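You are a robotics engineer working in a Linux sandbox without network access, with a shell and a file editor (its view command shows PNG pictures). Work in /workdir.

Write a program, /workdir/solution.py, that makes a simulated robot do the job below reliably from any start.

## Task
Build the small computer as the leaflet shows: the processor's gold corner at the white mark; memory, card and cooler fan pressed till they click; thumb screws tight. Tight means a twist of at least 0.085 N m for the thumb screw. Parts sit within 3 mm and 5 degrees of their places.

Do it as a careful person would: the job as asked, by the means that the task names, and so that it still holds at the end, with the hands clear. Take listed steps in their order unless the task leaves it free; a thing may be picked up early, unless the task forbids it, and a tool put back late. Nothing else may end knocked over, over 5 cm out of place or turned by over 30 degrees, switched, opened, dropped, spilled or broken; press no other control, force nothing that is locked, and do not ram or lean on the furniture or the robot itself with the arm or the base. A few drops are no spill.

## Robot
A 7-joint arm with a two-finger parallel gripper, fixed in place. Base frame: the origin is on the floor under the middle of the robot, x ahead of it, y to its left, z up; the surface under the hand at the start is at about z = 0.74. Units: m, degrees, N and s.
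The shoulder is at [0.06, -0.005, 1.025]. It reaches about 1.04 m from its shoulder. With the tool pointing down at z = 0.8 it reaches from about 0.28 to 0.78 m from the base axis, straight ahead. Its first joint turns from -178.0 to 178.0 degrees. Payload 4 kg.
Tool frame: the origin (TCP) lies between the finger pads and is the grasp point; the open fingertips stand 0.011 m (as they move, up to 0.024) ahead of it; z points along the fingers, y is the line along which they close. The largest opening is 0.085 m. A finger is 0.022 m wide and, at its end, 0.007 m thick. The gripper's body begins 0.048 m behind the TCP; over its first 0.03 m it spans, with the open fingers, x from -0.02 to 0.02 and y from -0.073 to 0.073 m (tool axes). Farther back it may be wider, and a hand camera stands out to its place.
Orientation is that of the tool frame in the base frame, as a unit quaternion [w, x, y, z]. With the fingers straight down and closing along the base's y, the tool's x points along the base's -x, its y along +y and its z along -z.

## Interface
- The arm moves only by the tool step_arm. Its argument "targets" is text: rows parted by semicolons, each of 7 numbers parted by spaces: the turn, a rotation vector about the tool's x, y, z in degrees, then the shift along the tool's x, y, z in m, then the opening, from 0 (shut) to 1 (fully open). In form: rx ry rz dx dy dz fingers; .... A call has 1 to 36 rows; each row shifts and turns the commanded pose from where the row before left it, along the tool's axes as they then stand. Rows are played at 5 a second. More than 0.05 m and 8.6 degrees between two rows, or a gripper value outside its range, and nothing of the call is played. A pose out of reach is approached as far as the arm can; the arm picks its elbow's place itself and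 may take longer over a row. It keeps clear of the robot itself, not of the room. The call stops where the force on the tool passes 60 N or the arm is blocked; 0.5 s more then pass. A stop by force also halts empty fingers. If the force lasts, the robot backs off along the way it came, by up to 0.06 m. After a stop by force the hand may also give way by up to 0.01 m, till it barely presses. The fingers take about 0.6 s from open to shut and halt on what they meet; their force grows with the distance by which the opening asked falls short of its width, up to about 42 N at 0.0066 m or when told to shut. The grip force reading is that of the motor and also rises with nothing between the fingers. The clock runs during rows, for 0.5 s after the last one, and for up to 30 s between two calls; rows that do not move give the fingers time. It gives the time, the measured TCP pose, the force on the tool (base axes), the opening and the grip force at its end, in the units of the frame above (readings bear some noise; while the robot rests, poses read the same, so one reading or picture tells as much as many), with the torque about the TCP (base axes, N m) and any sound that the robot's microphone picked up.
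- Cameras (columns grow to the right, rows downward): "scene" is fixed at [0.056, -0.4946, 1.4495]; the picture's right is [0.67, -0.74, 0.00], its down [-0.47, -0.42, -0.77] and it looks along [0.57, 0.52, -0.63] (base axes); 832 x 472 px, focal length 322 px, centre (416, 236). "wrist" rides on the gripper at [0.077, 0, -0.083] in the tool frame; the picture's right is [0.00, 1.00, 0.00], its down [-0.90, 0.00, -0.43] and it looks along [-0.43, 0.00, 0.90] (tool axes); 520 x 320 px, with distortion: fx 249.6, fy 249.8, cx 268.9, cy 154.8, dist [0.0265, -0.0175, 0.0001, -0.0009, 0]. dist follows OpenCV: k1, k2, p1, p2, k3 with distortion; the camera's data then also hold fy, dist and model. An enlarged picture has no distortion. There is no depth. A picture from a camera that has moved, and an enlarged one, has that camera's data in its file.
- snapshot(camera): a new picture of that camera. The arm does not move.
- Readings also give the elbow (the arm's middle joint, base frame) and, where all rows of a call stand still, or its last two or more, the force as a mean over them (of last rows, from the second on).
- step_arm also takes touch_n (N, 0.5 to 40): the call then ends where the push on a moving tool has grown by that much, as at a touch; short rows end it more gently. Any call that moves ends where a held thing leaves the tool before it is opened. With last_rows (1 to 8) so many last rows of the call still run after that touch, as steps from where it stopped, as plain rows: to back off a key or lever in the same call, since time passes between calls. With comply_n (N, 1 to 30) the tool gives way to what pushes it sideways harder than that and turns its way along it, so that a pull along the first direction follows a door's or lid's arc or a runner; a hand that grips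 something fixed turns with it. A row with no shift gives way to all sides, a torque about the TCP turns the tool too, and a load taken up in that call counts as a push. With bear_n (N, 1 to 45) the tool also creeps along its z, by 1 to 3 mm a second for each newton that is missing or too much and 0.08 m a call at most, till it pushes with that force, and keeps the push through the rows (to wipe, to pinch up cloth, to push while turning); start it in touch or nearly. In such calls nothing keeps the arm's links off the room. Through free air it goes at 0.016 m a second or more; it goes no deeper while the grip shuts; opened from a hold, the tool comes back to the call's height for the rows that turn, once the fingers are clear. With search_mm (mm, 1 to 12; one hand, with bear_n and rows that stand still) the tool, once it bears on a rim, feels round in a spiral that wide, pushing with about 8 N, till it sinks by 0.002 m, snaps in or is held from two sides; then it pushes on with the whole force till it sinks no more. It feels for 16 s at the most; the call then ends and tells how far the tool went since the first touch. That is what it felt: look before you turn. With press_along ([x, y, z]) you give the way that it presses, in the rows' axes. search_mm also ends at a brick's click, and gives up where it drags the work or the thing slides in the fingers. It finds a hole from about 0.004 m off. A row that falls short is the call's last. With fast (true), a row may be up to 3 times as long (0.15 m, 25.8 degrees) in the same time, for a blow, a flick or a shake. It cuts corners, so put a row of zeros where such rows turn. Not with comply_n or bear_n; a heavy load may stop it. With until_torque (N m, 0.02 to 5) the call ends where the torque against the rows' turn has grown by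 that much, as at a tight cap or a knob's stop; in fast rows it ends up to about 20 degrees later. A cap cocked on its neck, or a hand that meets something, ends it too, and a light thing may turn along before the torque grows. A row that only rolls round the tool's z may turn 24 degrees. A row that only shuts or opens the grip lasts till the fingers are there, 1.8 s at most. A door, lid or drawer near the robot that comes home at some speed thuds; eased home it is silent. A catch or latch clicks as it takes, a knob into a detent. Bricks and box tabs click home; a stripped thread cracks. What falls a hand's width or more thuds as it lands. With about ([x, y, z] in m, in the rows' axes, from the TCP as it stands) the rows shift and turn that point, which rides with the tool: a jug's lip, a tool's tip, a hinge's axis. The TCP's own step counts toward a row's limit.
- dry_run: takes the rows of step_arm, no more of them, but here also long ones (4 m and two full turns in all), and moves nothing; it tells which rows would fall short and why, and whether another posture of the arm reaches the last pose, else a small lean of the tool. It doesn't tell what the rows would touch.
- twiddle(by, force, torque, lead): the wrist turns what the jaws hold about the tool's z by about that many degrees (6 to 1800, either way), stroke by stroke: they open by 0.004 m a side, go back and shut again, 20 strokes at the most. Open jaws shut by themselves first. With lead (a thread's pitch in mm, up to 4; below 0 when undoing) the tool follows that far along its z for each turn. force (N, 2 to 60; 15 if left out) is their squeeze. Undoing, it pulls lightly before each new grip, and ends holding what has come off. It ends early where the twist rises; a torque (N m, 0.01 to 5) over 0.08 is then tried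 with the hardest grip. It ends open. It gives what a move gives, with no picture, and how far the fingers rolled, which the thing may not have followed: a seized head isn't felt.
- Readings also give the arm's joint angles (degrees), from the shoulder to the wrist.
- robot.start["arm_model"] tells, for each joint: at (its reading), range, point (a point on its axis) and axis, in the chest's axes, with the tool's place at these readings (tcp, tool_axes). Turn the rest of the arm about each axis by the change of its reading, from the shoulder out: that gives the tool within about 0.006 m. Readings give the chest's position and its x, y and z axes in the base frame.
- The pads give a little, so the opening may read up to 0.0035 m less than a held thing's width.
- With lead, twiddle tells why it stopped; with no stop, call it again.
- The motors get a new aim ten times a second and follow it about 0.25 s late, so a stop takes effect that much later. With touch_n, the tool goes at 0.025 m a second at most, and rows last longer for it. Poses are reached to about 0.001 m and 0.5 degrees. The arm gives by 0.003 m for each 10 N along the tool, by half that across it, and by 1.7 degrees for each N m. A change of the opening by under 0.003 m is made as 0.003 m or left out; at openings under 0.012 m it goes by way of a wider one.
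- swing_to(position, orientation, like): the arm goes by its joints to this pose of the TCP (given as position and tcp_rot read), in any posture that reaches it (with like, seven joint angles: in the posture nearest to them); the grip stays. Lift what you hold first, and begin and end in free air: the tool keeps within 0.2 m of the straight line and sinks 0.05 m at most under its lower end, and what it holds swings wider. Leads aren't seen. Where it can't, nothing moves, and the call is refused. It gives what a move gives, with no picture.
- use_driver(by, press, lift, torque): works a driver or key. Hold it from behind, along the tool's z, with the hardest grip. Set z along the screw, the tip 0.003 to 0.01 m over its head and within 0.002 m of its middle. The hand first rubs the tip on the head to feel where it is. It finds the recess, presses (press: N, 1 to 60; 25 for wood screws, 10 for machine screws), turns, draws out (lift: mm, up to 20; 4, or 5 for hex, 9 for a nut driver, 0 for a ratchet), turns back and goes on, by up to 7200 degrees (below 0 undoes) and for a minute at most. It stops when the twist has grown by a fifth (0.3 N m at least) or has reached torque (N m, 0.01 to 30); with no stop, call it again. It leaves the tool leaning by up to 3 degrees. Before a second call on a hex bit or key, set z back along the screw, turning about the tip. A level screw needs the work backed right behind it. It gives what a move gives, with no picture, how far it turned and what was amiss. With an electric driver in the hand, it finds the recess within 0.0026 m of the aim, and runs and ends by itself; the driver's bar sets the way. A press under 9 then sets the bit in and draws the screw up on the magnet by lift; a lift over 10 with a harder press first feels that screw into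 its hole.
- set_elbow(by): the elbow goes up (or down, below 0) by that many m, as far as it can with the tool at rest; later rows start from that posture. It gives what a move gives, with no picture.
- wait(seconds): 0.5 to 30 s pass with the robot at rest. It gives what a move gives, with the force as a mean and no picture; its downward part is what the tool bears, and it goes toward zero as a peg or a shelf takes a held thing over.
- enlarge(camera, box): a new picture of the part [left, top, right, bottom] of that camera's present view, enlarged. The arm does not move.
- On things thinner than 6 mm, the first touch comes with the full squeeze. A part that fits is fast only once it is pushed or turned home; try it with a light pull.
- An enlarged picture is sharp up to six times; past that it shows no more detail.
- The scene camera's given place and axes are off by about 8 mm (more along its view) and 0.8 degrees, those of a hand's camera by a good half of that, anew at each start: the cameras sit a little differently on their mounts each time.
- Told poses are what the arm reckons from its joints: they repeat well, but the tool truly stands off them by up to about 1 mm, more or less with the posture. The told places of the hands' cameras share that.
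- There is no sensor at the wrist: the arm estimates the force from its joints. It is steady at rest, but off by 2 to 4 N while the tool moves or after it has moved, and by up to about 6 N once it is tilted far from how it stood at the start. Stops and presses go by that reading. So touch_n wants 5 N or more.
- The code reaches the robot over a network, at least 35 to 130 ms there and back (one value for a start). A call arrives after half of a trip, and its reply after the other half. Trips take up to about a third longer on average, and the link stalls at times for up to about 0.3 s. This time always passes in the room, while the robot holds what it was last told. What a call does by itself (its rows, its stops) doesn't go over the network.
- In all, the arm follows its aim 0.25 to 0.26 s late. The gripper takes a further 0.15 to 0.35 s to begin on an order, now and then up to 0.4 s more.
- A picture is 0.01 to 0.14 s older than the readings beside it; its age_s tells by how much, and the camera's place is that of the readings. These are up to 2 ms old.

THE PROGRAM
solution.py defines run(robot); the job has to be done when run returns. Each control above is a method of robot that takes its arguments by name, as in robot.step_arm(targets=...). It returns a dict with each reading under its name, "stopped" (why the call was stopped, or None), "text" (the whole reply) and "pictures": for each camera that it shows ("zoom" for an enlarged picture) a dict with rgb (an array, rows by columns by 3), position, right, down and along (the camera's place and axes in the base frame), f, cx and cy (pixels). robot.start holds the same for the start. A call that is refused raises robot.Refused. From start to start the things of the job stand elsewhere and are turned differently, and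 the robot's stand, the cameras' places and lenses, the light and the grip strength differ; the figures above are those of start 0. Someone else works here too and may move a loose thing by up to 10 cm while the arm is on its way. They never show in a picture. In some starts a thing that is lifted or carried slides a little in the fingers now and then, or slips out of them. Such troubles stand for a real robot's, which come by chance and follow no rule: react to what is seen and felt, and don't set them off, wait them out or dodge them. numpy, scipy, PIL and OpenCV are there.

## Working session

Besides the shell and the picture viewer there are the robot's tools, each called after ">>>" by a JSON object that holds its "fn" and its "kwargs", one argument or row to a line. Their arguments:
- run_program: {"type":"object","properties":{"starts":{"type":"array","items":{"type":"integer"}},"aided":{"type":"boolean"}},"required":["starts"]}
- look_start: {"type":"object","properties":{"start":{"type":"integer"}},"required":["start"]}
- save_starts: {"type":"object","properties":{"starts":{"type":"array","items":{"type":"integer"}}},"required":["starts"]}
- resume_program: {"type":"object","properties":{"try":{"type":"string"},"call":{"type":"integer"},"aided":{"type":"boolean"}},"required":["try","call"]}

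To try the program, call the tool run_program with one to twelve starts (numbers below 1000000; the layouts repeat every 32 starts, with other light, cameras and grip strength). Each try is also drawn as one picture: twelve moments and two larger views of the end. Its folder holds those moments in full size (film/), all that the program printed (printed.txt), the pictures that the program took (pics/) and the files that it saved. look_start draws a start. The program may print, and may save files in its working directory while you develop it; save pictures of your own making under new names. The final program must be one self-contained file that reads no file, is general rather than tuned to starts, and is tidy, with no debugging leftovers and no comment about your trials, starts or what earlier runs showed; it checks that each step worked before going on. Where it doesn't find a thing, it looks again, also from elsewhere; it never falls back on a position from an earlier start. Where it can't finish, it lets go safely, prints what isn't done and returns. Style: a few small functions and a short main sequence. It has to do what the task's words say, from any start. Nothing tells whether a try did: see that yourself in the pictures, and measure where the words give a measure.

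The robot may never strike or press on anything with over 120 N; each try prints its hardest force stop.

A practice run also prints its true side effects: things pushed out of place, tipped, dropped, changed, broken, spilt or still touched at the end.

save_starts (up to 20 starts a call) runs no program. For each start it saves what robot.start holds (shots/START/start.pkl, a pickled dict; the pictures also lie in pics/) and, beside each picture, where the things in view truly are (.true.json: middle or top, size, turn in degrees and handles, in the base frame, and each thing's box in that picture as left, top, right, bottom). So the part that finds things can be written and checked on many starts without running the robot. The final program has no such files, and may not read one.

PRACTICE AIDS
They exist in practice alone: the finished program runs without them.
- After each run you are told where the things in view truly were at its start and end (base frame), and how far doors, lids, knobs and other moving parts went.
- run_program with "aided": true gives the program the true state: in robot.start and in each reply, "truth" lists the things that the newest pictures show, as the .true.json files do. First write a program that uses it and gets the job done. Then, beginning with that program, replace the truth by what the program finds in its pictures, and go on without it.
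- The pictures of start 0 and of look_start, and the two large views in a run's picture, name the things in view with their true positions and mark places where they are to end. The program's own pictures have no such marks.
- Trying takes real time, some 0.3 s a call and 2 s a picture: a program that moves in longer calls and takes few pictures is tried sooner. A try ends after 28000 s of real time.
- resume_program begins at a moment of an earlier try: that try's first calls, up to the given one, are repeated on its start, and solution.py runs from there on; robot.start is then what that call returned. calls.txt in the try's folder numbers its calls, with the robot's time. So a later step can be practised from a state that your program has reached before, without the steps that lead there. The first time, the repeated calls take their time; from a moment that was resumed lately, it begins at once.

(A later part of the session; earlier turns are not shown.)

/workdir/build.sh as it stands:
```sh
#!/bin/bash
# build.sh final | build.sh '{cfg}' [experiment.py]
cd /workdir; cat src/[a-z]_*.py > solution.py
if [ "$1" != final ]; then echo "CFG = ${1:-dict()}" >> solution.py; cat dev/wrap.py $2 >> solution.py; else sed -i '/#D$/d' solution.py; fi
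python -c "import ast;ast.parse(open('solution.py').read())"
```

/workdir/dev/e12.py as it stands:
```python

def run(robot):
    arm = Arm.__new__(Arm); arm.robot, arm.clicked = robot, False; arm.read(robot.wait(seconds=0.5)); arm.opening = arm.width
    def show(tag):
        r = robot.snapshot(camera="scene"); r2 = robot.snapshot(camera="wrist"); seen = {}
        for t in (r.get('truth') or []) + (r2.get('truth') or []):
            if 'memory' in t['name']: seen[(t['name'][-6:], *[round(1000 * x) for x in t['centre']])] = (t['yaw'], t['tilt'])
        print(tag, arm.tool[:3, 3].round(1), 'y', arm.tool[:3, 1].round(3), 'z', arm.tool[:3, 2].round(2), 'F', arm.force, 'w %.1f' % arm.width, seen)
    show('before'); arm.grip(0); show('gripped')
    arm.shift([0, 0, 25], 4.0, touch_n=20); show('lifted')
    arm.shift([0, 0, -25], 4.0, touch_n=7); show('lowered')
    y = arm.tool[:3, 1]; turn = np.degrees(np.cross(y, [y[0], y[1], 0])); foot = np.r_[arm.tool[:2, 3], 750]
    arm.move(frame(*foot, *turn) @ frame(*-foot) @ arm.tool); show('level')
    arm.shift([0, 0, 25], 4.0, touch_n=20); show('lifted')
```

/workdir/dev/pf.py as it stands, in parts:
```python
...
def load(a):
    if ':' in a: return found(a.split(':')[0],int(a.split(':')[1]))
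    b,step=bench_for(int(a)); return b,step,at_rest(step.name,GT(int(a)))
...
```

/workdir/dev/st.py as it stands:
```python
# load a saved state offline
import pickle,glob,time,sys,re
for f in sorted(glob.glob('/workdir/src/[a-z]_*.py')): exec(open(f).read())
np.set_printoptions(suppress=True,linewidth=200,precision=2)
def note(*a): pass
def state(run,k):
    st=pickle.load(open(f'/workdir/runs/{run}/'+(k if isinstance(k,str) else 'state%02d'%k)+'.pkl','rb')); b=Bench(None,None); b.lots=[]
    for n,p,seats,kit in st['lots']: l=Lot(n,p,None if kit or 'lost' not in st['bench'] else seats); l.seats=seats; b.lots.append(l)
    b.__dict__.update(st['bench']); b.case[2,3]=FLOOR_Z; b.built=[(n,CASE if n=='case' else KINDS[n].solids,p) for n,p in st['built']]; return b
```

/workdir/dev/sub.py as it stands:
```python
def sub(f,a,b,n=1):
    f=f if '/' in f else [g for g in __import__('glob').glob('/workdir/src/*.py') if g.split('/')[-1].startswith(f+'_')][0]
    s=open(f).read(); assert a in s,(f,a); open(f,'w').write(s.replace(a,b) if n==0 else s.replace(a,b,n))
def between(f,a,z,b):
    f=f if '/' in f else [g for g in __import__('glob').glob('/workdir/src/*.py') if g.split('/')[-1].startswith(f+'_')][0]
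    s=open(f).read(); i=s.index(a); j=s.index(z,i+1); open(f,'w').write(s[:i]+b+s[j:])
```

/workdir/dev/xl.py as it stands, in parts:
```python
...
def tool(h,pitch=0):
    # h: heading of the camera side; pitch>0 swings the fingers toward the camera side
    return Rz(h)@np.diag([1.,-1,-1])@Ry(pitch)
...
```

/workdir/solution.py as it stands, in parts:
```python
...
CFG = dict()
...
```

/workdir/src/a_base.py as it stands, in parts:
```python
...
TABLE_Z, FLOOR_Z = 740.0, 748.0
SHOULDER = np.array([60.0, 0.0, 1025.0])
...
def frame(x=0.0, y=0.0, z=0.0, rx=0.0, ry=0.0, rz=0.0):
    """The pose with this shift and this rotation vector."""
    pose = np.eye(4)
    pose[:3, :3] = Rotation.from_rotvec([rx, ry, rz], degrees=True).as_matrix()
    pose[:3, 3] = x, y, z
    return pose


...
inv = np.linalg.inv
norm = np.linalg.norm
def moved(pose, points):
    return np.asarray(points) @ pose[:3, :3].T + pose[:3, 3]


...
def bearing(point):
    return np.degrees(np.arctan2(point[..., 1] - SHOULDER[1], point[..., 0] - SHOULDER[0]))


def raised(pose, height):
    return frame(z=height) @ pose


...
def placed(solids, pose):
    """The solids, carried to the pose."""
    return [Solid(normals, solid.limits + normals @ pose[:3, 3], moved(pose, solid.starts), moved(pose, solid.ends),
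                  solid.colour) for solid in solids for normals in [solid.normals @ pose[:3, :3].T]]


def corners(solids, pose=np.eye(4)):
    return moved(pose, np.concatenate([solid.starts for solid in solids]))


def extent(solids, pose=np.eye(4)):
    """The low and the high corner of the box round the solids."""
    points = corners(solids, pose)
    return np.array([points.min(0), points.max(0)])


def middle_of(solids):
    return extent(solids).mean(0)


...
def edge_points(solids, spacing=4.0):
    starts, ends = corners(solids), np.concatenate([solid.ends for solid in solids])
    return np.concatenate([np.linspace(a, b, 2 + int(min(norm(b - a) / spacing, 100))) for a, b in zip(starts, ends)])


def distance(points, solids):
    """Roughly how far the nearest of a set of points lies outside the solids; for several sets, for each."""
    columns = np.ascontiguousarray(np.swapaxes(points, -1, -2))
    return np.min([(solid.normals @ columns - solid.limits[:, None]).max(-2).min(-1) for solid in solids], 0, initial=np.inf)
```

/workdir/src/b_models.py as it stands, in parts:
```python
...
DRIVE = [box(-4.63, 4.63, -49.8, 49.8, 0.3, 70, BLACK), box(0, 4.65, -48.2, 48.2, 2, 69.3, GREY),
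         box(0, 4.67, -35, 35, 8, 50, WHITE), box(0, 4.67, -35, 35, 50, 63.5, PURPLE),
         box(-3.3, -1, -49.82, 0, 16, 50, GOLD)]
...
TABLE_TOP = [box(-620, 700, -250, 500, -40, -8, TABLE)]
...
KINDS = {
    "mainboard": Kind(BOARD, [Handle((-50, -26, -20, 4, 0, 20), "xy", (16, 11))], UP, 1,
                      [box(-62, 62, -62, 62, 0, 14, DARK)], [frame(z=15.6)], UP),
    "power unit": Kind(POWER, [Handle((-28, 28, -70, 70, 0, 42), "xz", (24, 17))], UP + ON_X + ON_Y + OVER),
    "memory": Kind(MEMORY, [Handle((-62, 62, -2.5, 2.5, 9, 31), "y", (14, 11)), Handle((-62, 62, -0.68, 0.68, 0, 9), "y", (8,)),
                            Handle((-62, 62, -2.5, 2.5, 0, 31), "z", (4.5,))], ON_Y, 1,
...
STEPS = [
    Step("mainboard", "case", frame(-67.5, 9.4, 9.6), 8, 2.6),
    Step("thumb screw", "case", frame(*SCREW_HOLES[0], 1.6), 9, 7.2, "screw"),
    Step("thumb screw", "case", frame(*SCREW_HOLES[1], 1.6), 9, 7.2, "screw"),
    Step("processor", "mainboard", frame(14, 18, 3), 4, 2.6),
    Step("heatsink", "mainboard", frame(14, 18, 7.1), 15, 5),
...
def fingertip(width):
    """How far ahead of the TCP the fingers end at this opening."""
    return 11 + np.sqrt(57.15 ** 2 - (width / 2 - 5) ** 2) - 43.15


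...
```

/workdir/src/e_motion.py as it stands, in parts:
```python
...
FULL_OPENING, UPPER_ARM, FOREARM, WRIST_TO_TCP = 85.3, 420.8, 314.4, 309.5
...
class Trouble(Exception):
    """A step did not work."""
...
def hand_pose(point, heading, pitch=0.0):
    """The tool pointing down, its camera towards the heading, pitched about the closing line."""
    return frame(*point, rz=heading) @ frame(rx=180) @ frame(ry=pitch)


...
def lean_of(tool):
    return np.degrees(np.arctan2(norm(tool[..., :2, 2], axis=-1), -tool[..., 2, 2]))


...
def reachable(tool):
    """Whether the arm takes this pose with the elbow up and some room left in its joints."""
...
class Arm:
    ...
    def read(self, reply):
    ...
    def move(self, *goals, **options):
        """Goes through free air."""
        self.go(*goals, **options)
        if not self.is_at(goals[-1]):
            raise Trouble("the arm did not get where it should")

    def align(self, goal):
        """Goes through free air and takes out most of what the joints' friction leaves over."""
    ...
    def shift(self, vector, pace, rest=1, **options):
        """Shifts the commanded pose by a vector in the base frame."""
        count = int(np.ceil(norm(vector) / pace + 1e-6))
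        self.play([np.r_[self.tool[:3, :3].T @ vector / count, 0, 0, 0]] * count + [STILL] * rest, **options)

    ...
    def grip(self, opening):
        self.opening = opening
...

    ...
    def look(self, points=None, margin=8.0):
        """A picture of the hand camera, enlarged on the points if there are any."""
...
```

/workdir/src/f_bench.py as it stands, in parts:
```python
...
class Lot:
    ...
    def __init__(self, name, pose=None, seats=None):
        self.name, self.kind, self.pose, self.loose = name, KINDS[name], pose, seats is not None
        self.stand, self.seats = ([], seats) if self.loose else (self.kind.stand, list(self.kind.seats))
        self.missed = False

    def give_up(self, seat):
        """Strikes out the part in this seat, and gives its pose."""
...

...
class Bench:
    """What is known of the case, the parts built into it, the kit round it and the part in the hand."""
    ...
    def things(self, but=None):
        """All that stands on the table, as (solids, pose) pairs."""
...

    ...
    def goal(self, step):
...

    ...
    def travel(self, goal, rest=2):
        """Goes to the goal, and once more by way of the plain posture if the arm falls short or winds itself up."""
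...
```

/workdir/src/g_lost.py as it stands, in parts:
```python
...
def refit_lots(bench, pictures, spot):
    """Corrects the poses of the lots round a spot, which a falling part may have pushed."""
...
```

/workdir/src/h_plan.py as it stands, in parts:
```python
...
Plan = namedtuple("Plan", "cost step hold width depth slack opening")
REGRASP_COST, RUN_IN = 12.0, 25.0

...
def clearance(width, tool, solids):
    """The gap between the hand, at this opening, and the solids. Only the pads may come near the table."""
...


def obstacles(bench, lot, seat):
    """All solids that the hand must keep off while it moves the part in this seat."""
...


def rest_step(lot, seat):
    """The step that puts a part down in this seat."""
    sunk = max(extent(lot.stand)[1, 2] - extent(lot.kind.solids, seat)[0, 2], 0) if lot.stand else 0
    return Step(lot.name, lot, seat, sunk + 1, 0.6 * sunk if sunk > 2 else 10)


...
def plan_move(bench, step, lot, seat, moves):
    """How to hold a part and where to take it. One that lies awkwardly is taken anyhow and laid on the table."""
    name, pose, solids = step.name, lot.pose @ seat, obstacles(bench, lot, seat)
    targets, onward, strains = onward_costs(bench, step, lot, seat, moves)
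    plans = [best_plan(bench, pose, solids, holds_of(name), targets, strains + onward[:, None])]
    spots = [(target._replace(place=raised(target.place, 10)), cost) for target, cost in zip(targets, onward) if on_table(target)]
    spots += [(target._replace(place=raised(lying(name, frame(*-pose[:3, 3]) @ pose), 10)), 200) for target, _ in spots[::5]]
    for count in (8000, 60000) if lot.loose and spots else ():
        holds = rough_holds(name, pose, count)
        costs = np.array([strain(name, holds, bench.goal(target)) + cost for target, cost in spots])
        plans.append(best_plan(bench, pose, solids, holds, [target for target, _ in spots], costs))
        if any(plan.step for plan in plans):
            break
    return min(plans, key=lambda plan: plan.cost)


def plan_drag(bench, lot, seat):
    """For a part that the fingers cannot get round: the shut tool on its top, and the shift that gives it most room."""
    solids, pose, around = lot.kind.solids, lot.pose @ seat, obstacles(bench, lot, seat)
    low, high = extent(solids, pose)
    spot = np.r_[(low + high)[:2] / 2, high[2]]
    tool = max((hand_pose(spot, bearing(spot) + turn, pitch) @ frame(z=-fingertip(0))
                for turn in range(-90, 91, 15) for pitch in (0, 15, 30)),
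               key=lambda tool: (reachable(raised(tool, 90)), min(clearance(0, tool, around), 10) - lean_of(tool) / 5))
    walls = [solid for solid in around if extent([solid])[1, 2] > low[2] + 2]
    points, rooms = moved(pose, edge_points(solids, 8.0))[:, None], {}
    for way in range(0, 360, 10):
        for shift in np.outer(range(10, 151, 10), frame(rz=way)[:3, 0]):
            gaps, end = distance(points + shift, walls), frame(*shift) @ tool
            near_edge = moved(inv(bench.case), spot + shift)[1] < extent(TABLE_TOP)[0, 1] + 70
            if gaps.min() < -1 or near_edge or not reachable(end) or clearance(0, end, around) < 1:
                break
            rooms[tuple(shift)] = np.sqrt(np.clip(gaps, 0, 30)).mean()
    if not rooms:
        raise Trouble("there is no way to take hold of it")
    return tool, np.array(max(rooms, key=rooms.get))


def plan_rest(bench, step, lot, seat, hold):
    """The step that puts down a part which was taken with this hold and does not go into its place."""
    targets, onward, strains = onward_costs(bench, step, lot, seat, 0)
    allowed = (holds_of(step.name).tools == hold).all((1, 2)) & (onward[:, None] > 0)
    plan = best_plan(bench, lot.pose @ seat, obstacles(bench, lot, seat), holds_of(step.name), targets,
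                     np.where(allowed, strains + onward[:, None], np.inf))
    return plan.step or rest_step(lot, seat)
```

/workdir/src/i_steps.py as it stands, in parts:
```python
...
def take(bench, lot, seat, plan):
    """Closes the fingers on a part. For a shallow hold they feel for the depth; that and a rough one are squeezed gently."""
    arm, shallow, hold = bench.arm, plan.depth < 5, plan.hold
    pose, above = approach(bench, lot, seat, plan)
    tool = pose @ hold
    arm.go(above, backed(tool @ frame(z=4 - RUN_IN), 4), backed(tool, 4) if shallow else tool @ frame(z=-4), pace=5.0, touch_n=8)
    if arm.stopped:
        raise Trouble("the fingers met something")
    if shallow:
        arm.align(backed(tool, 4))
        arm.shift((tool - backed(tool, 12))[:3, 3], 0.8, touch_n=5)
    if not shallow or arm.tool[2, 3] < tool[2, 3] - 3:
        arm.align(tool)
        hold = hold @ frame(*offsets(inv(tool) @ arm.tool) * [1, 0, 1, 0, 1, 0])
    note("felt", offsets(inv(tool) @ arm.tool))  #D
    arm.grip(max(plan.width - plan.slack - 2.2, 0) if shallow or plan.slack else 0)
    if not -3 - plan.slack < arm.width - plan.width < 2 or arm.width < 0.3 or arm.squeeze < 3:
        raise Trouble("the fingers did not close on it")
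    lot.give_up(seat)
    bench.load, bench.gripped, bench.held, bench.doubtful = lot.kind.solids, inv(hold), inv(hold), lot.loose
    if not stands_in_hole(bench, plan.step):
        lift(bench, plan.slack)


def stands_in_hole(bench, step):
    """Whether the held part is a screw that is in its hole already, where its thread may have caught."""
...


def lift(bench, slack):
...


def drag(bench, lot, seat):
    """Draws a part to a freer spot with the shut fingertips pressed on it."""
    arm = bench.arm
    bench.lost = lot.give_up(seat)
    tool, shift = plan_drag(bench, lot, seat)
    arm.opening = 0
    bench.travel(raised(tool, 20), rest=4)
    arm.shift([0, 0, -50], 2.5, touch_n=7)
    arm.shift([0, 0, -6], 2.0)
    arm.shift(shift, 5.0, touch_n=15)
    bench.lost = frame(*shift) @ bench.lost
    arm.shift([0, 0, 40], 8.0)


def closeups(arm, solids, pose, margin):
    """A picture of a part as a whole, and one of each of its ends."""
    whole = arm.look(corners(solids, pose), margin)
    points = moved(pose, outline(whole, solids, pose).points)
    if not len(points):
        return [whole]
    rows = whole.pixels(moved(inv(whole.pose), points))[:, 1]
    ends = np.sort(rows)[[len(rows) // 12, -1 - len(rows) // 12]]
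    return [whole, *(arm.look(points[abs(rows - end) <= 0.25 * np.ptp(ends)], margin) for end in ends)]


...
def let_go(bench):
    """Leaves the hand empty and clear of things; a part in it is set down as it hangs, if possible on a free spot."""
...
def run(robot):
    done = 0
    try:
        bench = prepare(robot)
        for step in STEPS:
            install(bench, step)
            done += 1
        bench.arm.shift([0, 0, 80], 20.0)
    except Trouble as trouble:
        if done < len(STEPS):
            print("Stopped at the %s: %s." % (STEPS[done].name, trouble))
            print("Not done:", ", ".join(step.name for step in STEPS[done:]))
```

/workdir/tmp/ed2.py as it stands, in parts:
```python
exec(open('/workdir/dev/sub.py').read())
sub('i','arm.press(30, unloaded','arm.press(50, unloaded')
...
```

View /workdir/tmp/cs.jpg

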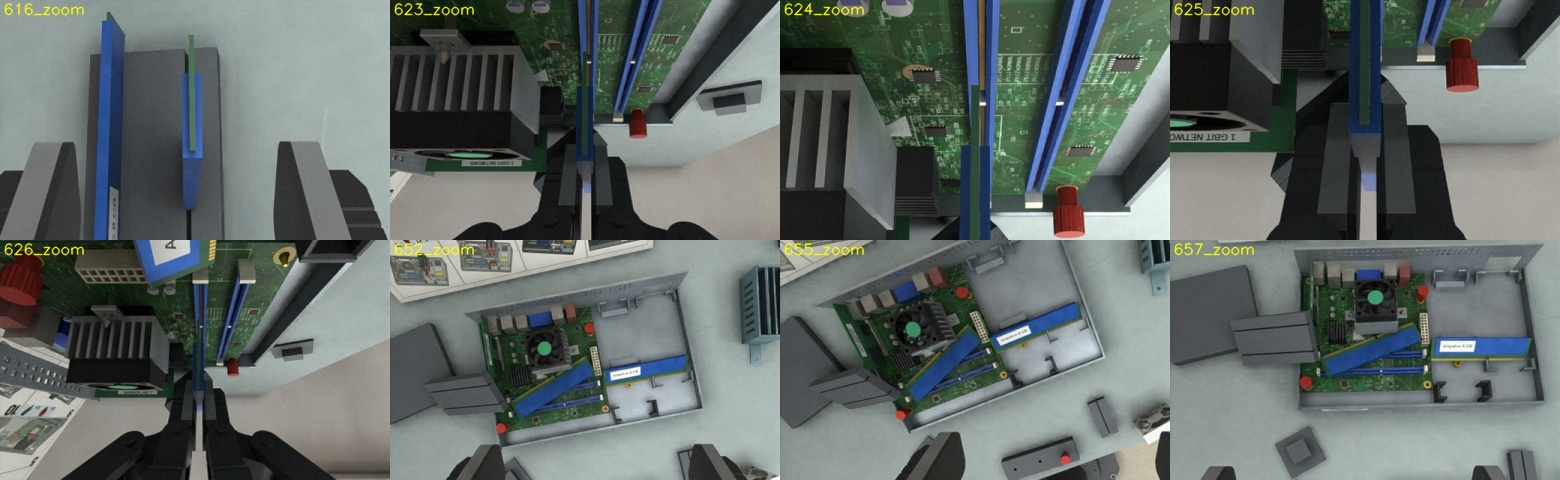

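```bash
cd /workdir && python - <<'E'
s=open('dev/e12.py').read()
s=s.replace("arm.read(robot.wait(seconds=0.5))","arm.read(robot.start)")
s=s[:s.index("    show('before')")]+'''    arm.grip(0)
    if CFG.get('level'):
        y = arm.tool[:3, 1]; turn = np.degrees(np.cross(y, [y[0], y[1], 0])); foot = np.r_[475, -356, 750]
        arm.move(frame(*foot, *turn) @ frame(*-foot) @ arm.tool, pace=5.0)
    arm.shift([0, 0, 25], 4.0, touch_n=20); show('lifted')
    arm.shift([0, 0, 60], 30.0); show('lifted')
'''
open('dev/e12.py','w').write(s)
E
./build.sh 'dict()' dev/e12.py
```

```text
(no output)
```

>>> {"fn": "resume_program", "kwargs": {
  "try": "050_start24",
  "call": 570,
  "aided": true
}}

```text
start 24: the program ran to its end; ended at 1565 s after 7 calls; force stops 0; side effects: mini ram is still touched; memory stand does not stay where it was left; picture: runs/052_start24/film.png
truly, at the start (base frame, m): small mainboard middle [0.665, 0.191, 0.768], turned -77.0 degrees; new processor middle [0.469, 0.065, 0.756], turned -62.0 degrees; small heatsink middle [0.485, 0.165, 0.757], turned -81.0 degrees; slim power unit middle [0.5, -0.522, 0.761], turned -56.0 degrees; twin drive cage middle [0.645, -0.369, 0.763], turned -100.0 degrees; small hard drive middle [0.798, -0.454, 0.78], turned -92.0 degrees; small hard drive middle [0.797, -0.488, 0.78], turned -92.0 degrees; white case fan middle [0.405, -0.288, 0.77], turned -74.0 degrees; thumb screw middle [0.404, -0.058, 0.763], turned -93.0 degrees; thumb screw middle [0.402, -0.1, 0.763], turned -93.0 degrees; thumb screw middle [0.4, -0.142, 0.763], turned -93.0 degrees; cooler fan middle [0.415, 0.305, 0.747], turned -81.0 degrees; blue memory module middle [0.472, -0.357, 0.76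], turned -82.0 degrees; blue memory module middle [0.504, -0.353, 0.76], turned -82.0 degrees; network card middle [0.425, -0.223, 0.769], turned -88.0 degrees; processor rest middle [0.469, 0.065, 0.747], turned -62.0 degrees
truly, at the end (base frame, m): small mainboard middle [0.629, -0.025, 0.77], turned -90.0 degrees; small heatsink middle [0.647, -0.037, 0.783], turned 90.0 degrees; slim power unit middle [0.5, -0.522, 0.761], turned -56.0 degrees; twin drive cage middle [0.645, -0.369, 0.763], turned -100.0 degrees; small hard drive middle [0.798, -0.454, 0.78], turned -92.0 degrees; small hard drive middle [0.797, -0.488, 0.78], turned -92.0 degrees; white case fan middle [0.403, -0.288, 0.77], turned -79.0 degrees; thumb screw middle [0.673, -0.102, 0.765], turned -120.0 degrees; cooler fan middle [0.647, -0.036, 0.802], turned -90.0 degrees; blue memory module middle [0.465, -0.355, 0.9], turned -170.0 degrees; blue memory module middle [0.506, -0.351, 0.844], turned -82.0 degrees; network card middle [0.667, 0.037, 0.784], turned -91.0 degrees; memory stand middle [0.49, -0.355, 0.83], turned -82.0 degrees; card stand middle [0.431, -0.217, 0.746], turned 2.0 degrees; screw stand middle [0.402, -0.1, 0.748], turned -93.0 degrees; small computer case middle [0.619, -0.093, 0.775], turned -90.0 degrees
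lifted [ 457.4 -331.3  868.8] y [-0.98 -0.14 -0.14] z [ 0.2  -0.69 -0.7 ] F [ 3.2  1.8 -1. ] w 5.0 {('module', 465, -355, 840): (-170.0, 90), ('module', 506, -351, 785): (-82.0, 4), (' stand', 490, -354, 771): (-82.0, 4)}
lifted [ 457.5 -332.   929. ] y [-0.98 -0.14 -0.14] z [ 0.2  -0.69 -0.7 ] F [ 1.8  2.3 -0.8] w 5.0 {('module', 465, -355, 900): (-170.0, 90), ('module', 506, -351, 844): (-82.0, 8), (' stand', 490, -355, 830): (-82.0, 8)}
```

```bash
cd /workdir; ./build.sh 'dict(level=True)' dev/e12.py
```

```text
(no output)
```

>>> {"fn": "resume_program", "kwargs": {
  "try": "050_start24",
  "call": 570,
  "aided": true
}}

```text
start 24: the program ran to its end; ended at 1566 s after 8 calls; force stops 0; side effects: mini ram is still touched; picture: runs/053_start24/film.png
truly, at the start (base frame, m): small mainboard middle [0.665, 0.191, 0.768], turned -77.0 degrees; new processor middle [0.469, 0.065, 0.756], turned -62.0 degrees; small heatsink middle [0.485, 0.165, 0.757], turned -81.0 degrees; slim power unit middle [0.5, -0.522, 0.761], turned -56.0 degrees; twin drive cage middle [0.645, -0.369, 0.763], turned -100.0 degrees; small hard drive middle [0.798, -0.454, 0.78], turned -92.0 degrees; small hard drive middle [0.797, -0.488, 0.78], turned -92.0 degrees; white case fan middle [0.405, -0.288, 0.77], turned -74.0 degrees; thumb screw middle [0.404, -0.058, 0.763], turned -93.0 degrees; thumb screw middle [0.402, -0.1, 0.763], turned -93.0 degrees; thumb screw middle [0.4, -0.142, 0.763], turned -93.0 degrees; cooler fan middle [0.415, 0.305, 0.747], turned -81.0 degrees; blue memory module middle [0.472, -0.357, 0.76], turned -82.0 degrees; blue memory module middle [0.504, -0.353, 0.76], turned -82.0 degrees; network card middle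 [0.425, -0.223, 0.769], turned -88.0 degrees; processor rest middle [0.469, 0.065, 0.747], turned -62.0 degrees
truly, at the end (base frame, m): small mainboard middle [0.629, -0.025, 0.77], turned -90.0 degrees; small heatsink middle [0.647, -0.037, 0.783], turned 90.0 degrees; slim power unit middle [0.5, -0.522, 0.761], turned -56.0 degrees; twin drive cage middle [0.645, -0.369, 0.763], turned -100.0 degrees; small hard drive middle [0.798, -0.454, 0.78], turned -92.0 degrees; small hard drive middle [0.797, -0.488, 0.78], turned -92.0 degrees; white case fan middle [0.403, -0.288, 0.77], turned -79.0 degrees; thumb screw middle [0.673, -0.102, 0.765], turned -120.0 degrees; thumb screw middle [0.4, -0.142, 0.763], turned -93.0 degrees; cooler fan middle [0.647, -0.036, 0.802], turned -90.0 degrees; blue memory module middle [0.474, -0.354, 0.9], turned -165.0 degrees; blue memory module middle [0.506, -0.352, 0.76], turned -82.0 degrees; network card middle [0.667, 0.037, 0.784], turned -91.0 degrees; memory stand middle [0.491, -0.354, 0.746], turned -82.0 degrees; card stand middle [0.431, -0.217, 0.746], turned 2.0 degrees; screw stand middle [0.402, -0.1, 0.748], turned -93.0 degrees
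lifted [ 471.2 -329.4  869.1] y [-0.99 -0.14 -0.01] z [ 0.1 -0.7 -0.7] F [1.5 1.5 0.8] w 5.0 {('module', 474, -353, 840): (-167.0, 90), ('module', 506, -352, 760): (-82.0, 0), (' stand', 491, -354, 746): (-82.0, 0)}
lifted [ 471.  -329.7  929. ] y [-0.99 -0.14 -0.01] z [ 0.1 -0.7 -0.7] F [2.4 1.7 0.5] w 5.0 {('module', 474, -354, 900): (-165.0, 90), ('module', 506, -352, 760): (-82.0, 0), (' stand', 491, -354, 746): (-82.0, 0)}
```

```bash
cd /workdir; cat dev/sub.py; cat dev/pl3.py | head -12 | cut -c1-250; python - <<'E'
import json,glob
for s in (0,3,7):
    for f in glob.glob(f'shots/{s}/pics/*.true.json'):
        d=json.load(open(f)); d=d if isinstance(d,list) else d.get('things',d)
        for t in d:
            if 'stand' in t['name'] or 'rest' in t['name']: print(s,t['name'],t.get('size'))
E
```

```text
def sub(f,a,b,n=1):
    f=f if '/' in f else [g for g in __import__('glob').glob('/workdir/src/*.py') if g.split('/')[-1].startswith(f+'_')][0]
    s=open(f).read(); assert a in s,(f,a); open(f,'w').write(s.replace(a,b) if n==0 else s.replace(a,b,n))
def between(f,a,z,b):
    f=f if '/' in f else [g for g in __import__('glob').glob('/workdir/src/*.py') if g.split('/')[-1].startswith(f+'_')][0]
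    s=open(f).read(); i=s.index(a); j=s.index(z,i+1); open(f,'w').write(s[:i]+b+s[j:])
# every part on every awkward side on all known benches
src=open('/workdir/dev/pl.py').read(); exec(src[:src.rindex('def one')])
RUNS={}
for f in sorted(glob.glob('/workdir/runs/0[2-9]*_start*/state01.pkl')): RUNS[int(f.split('start')[1].split('/')[0])%32]=f.split('/')[-2]
def bench_at(run,k):
    b=state(run,1)
    for j,s in enumerate(STEPS[1:k+1],1):
        lot=next(l for l in b.lots if l.name==s.name and l.seats); lot.give_up(min(lot.seats,key=lambda seat:norm((lot.pose@seat)[:3,3]-SHOULDER)))
        if j<k: b.built.append((s.name,KINDS[s.name].solids,inv(b.case)@b.goal(s)))
    return b,STEPS[k]
CASES={'screw':(1,frame(ry=90)),'cpu':(3,OVER[0]),'sink':(4,OVER[0]),'cooler':(5,OVER[0]),'card0':(6,ON_X[0]),'card1':(6,ON_X[1]),'mem0':(7,ON_Y[0]),'mem1':(7,ON_Y[1]),'mem2':(8,ON_Y[0]),'psu':(9,ON_X[0]),'cage':(10,ON_X[0]),'fan0':(12,ON_Y[0]),'fan1
def two(a):
0 memory stand [0.11, 0.06, 0.013]
0 memory stand [0.11, 0.06, 0.013]
7 card stand [0.06, 0.028, 0.012]
7 card stand [0.06, 0.028, 0.012]
```

```bash
cd /workdir && cp -r src tmp/src_050 && python - <<'E'
exec(open('/workdir/dev/sub.py').read())
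sub('h','''def rest_step(lot, seat):''','''def slot_of(bench, name, pose):
    """For a part that sticks in a slot of its stand: that stand's lot, and the turn that sets the part upright there."""
    solids = KINDS[name].solids
    points, thin = moved(pose, edge_points(solids)), pose[:3, np.ptp(extent(solids), axis=0).argmin()]
    for lot in bench.lots:
        if lot.name == name and lot.stand and lot.pose is not None and abs(thin[2]) < 0.3:
            sunk = points[distance(points[:, None], placed(lot.stand, lot.pose)) < -2]
            if len(sunk):
                return lot, frame(*sunk.mean(0), *np.degrees(np.cross(thin, thin * [1, 1, 0]))) @ frame(*-sunk.mean(0))
    return None, None


def rest_step(lot, seat):''')
sub('h','''    for count in (8000, 60000) if lot.loose and spots else ():''','''    for count in (8000, 60000) if lot.loose and spots and not slot_of(bench, name, pose)[0] else ():''')
between('h','def plan_drag(','def plan_rest(','''def best_shift(bench, solids, pose, tool, width, around):
    """The shift along the table that gives a thing, with the tool on it, most room within easy reach."""
    low, high = extent(solids, pose)
    walls = [solid for solid in around if extent([solid])[1, 2] > low[2] + 2]
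    points, merits = moved(pose, edge_points(solids, 8.0))[:, None], {}
    for way in range(0, 360, 10):
        for shift in np.outer(range(10, 201, 10), frame(rz=way)[:3, 0]):
            gaps, end, spot = distance(points + shift, walls), frame(*shift) @ tool, (low + high) / 2 + shift
            near_edge = moved(inv(bench.case), spot)[1] < extent(TABLE_TOP)[0, 1] + 70
            if gaps.min() < -1 or near_edge or not reachable(end) or clearance(width, end, around) < 1:
                break
            beyond = max(norm((spot - SHOULDER)[:2]) - EASY_REACH, 0)
            merits[tuple(shift)] = np.sqrt(np.clip(gaps, 0, 30)).mean() - beyond / 80 - norm(shift) / 1000
    if not merits:
        raise Trouble("there is no way to take hold of it")
    return np.array(max(merits, key=merits.get))


def plan_drag(bench, lot, seat):
    """For a part that the fingers cannot get round: the shut tool on its top, and the shift to a better spot."""
    solids, pose, around = lot.kind.solids, lot.pose @ seat, obstacles(bench, lot, seat)
    low, high = extent(solids, pose)
    spot = np.r_[(low + high)[:2] / 2, high[2]]
    tool = max((hand_pose(spot, bearing(spot) + turn, pitch) @ frame(z=-fingertip(0))
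                for turn in range(-90, 91, 15) for pitch in (0, 15, 30, 45)),
               key=lambda tool: (reachable(raised(tool, 90)), min(clearance(0, tool, around), 10) - lean_of(tool) / 5))
    return tool, best_shift(bench, solids, pose, tool, 0, around)


def pinch_of(lot):
    """The tool, leaning towards the robot, that takes the near side of a stand between its ends."""
    depth, length, _ = np.ptp(extent(lot.stand), axis=0)
    away = lot.pose @ frame(*middle_of(lot.stand)[:2], rz=180 * (moved(inv(lot.pose), SHOULDER)[0] > 0))
    return away @ hand_pose([7 - depth / 2, 0, 16.5], 0, 35) @ frame(-11, 0, 2 - fingertip(length))


''')
sub('h','REGRASP_COST, RUN_IN = 12.0, 25.0','REGRASP_COST, RUN_IN, EASY_REACH = 12.0, 25.0, 650.0')
sub('f','''        self.missed = False
''','''        self.missed, self.origin = False, None
''')
sub('i','''    if not stands_in_hole(bench, plan.step):
        lift(bench, plan.slack)
''','''    stand, upright = slot_of(bench, lot.name, pose)
    if stand and lot.loose:
        arm.move(upright @ arm.tool, pace=5.0)
    if not stands_in_hole(bench, plan.step):
        lift(bench, plan.slack)
''')
sub('i','''def closeups(''','''def slide_stand(bench, lot, shift):
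    """Shifts a stand, with all that is in it, along the table."""
    arm, back = bench.arm, frame(z=-110)
    arm.opening = FULL_OPENING
    bench.travel(pinch_of(lot) @ back, rest=4)
    refit_lots(bench, [arm.look(corners(lot.solids(), lot.pose), 12)], lot.pose[:3, 3])
    arm.align(pinch_of(lot) @ frame(z=-RUN_IN))
    arm.move(pinch_of(lot), pace=5.0, touch_n=8)
    arm.grip(0)
    if abs(arm.width - np.ptp(extent(lot.stand)[:, 1])) > 4:
        raise Trouble("the fingers did not close on its stand")
    start = arm.tool
    arm.shift(shift, 5.0, touch_n=15)
    lot.pose = frame(*(arm.tool - start)[:2, 3]) @ lot.pose
    arm.grip(FULL_OPENING)
    arm.move(arm.tool @ back, pace=8.0)


def make_room(bench, lot, seat):
    """Moves a part that cannot be taken where it is: by itself, or with the stand that it sticks in."""
    stand, _ = slot_of(bench, lot.name, lot.pose @ seat)
    if stand is None:
        return drag(bench, lot, seat)
    around = [solid for thing in bench.things(but=stand) if thing[1] is not lot.pose for solid in placed(*thing)]
    shift = best_shift(bench, stand.solids(), stand.pose, pinch_of(stand), FULL_OPENING, around)
    stand.origin = stand.pose if stand.origin is None else stand.origin
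    slide_stand(bench, stand, shift)
    if lot.loose:
        bench.lost = frame(*shift) @ lot.give_up(seat)


def closeups(''')
sub('i','''        drag(bench, lot, seat)
        return False''','''        make_room(bench, lot, seat)
        return False''')
sub('i','''def run(robot):''','''def tidy_up(bench):
    """Puts back the stands that were shifted, and takes the hand clear."""
    for lot in bench.lots:
        for _ in range(3):
            try:
                if lot.origin is not None and norm((lot.origin - lot.pose)[:3, 3]) > 20:
                    slide_stand(bench, lot, (lot.origin - lot.pose)[:3, 3])
            except Trouble:
                let_go(bench)
    bench.arm.shift([0, 0, 80], 20.0)


def run(robot):''')
sub('i','''        bench.arm.shift([0, 0, 80], 20.0)
    except''','''        tidy_up(bench)
    except''')
E
./build.sh 'dict()' && cat > dev/t27.py <<'E'
exec(open('/workdir/dev/st.py').read())
def bench_of(case,lots):
    b=Bench(None,frame(*case[:2],FLOOR_Z,rz=case[2])); b.leaflet=b.case@frame(-40,265,-8)
    for l in b.lots:
        if l.name in lots: x,y,a=lots[l.name]; l.pose=frame(x,y,TABLE_Z,rz=a)
        if l.name!='drive': l.seats=[]
    for st in STEPS[:13]: b.built.append((st.name,KINDS[st.name].solids,inv(b.case)@b.goal(st)))
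    return b
for case,lots in (((520,-142,-90),{'drive':(666,-538,-52),'memory':(335,-408,-90),'card':(318,-277,-92),'thumb screw':(341,-161,-56),'mainboard':(564,136,-98)}),((619,-93,-90),{'drive':(797,-471,-92),'memory':(488,-355,-82)})):
    b=bench_of(case,lots); lot=next(l for l in b.lots if l.name=='drive')
    for k in (13,14):
        for _ in range(2):
            seat=min(lot.seats,key=lambda seat:norm((lot.pose@seat)[:3,3]-SHOULDER)); t=time.process_time()
            p=plan_move(b,STEPS[k],lot,seat,0); print(k,p.cost,p.step and (p.step.host,lean_of(lot.pose@seat@p.hold),p.depth),time.process_time()-t)
            if p.step: lot.give_up(seat); b.built.append(('drive',DRIVE,inv(b.case)@b.goal(STEPS[k]))); break
            stand,_=slot_of(b,'drive',lot.pose@seat); around=[solid for thing in b.things(but=stand) for solid in placed(*thing)]
            s=best_shift(b,stand.solids(),stand.pose,pinch_of(stand),FULL_OPENING,around); print('shift',s,time.process_time()-t,'clear of drives',[round(clearance(w,pinch_of(stand)@frame(z=-z),placed(stand.solids()[1:],stand.pose)),1) for w,z in ((80,0),(85,0),(85,25),(85,110))]); stand.pose=frame(*s)@stand.pose
E
OMP_NUM_THREADS=1 python dev/t27.py 2>&1 | cut -c1-200 | tail
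```

```text
13 inf None 0.651677641
shift [-122.57  102.85    0.  ] 13.856698019 clear of drives [np.float64(2.7), np.float64(3.8), np.float64(18.2), np.float64(66.9)]
13 5.1312700802471705 ('cage', np.float64(7.0167092985348775e-15), np.float64(13.0)) 0.3445920049999991
14 6.930390060888317 ('cage', np.float64(7.0167092985348775e-15), np.float64(7.0)) 0.47626736700000016
13 11.687004235155339 ('cage', np.float64(29.999999999999996), np.float64(18.0)) 0.3302611440000014
14 16.198471005126883 ('cage', np.float64(37.50000000000001), np.float64(9.0)) 0.4381112279999986
```

```bash
cd /workdir; ./build.sh 'dict()'
```

```text
(no output)
```

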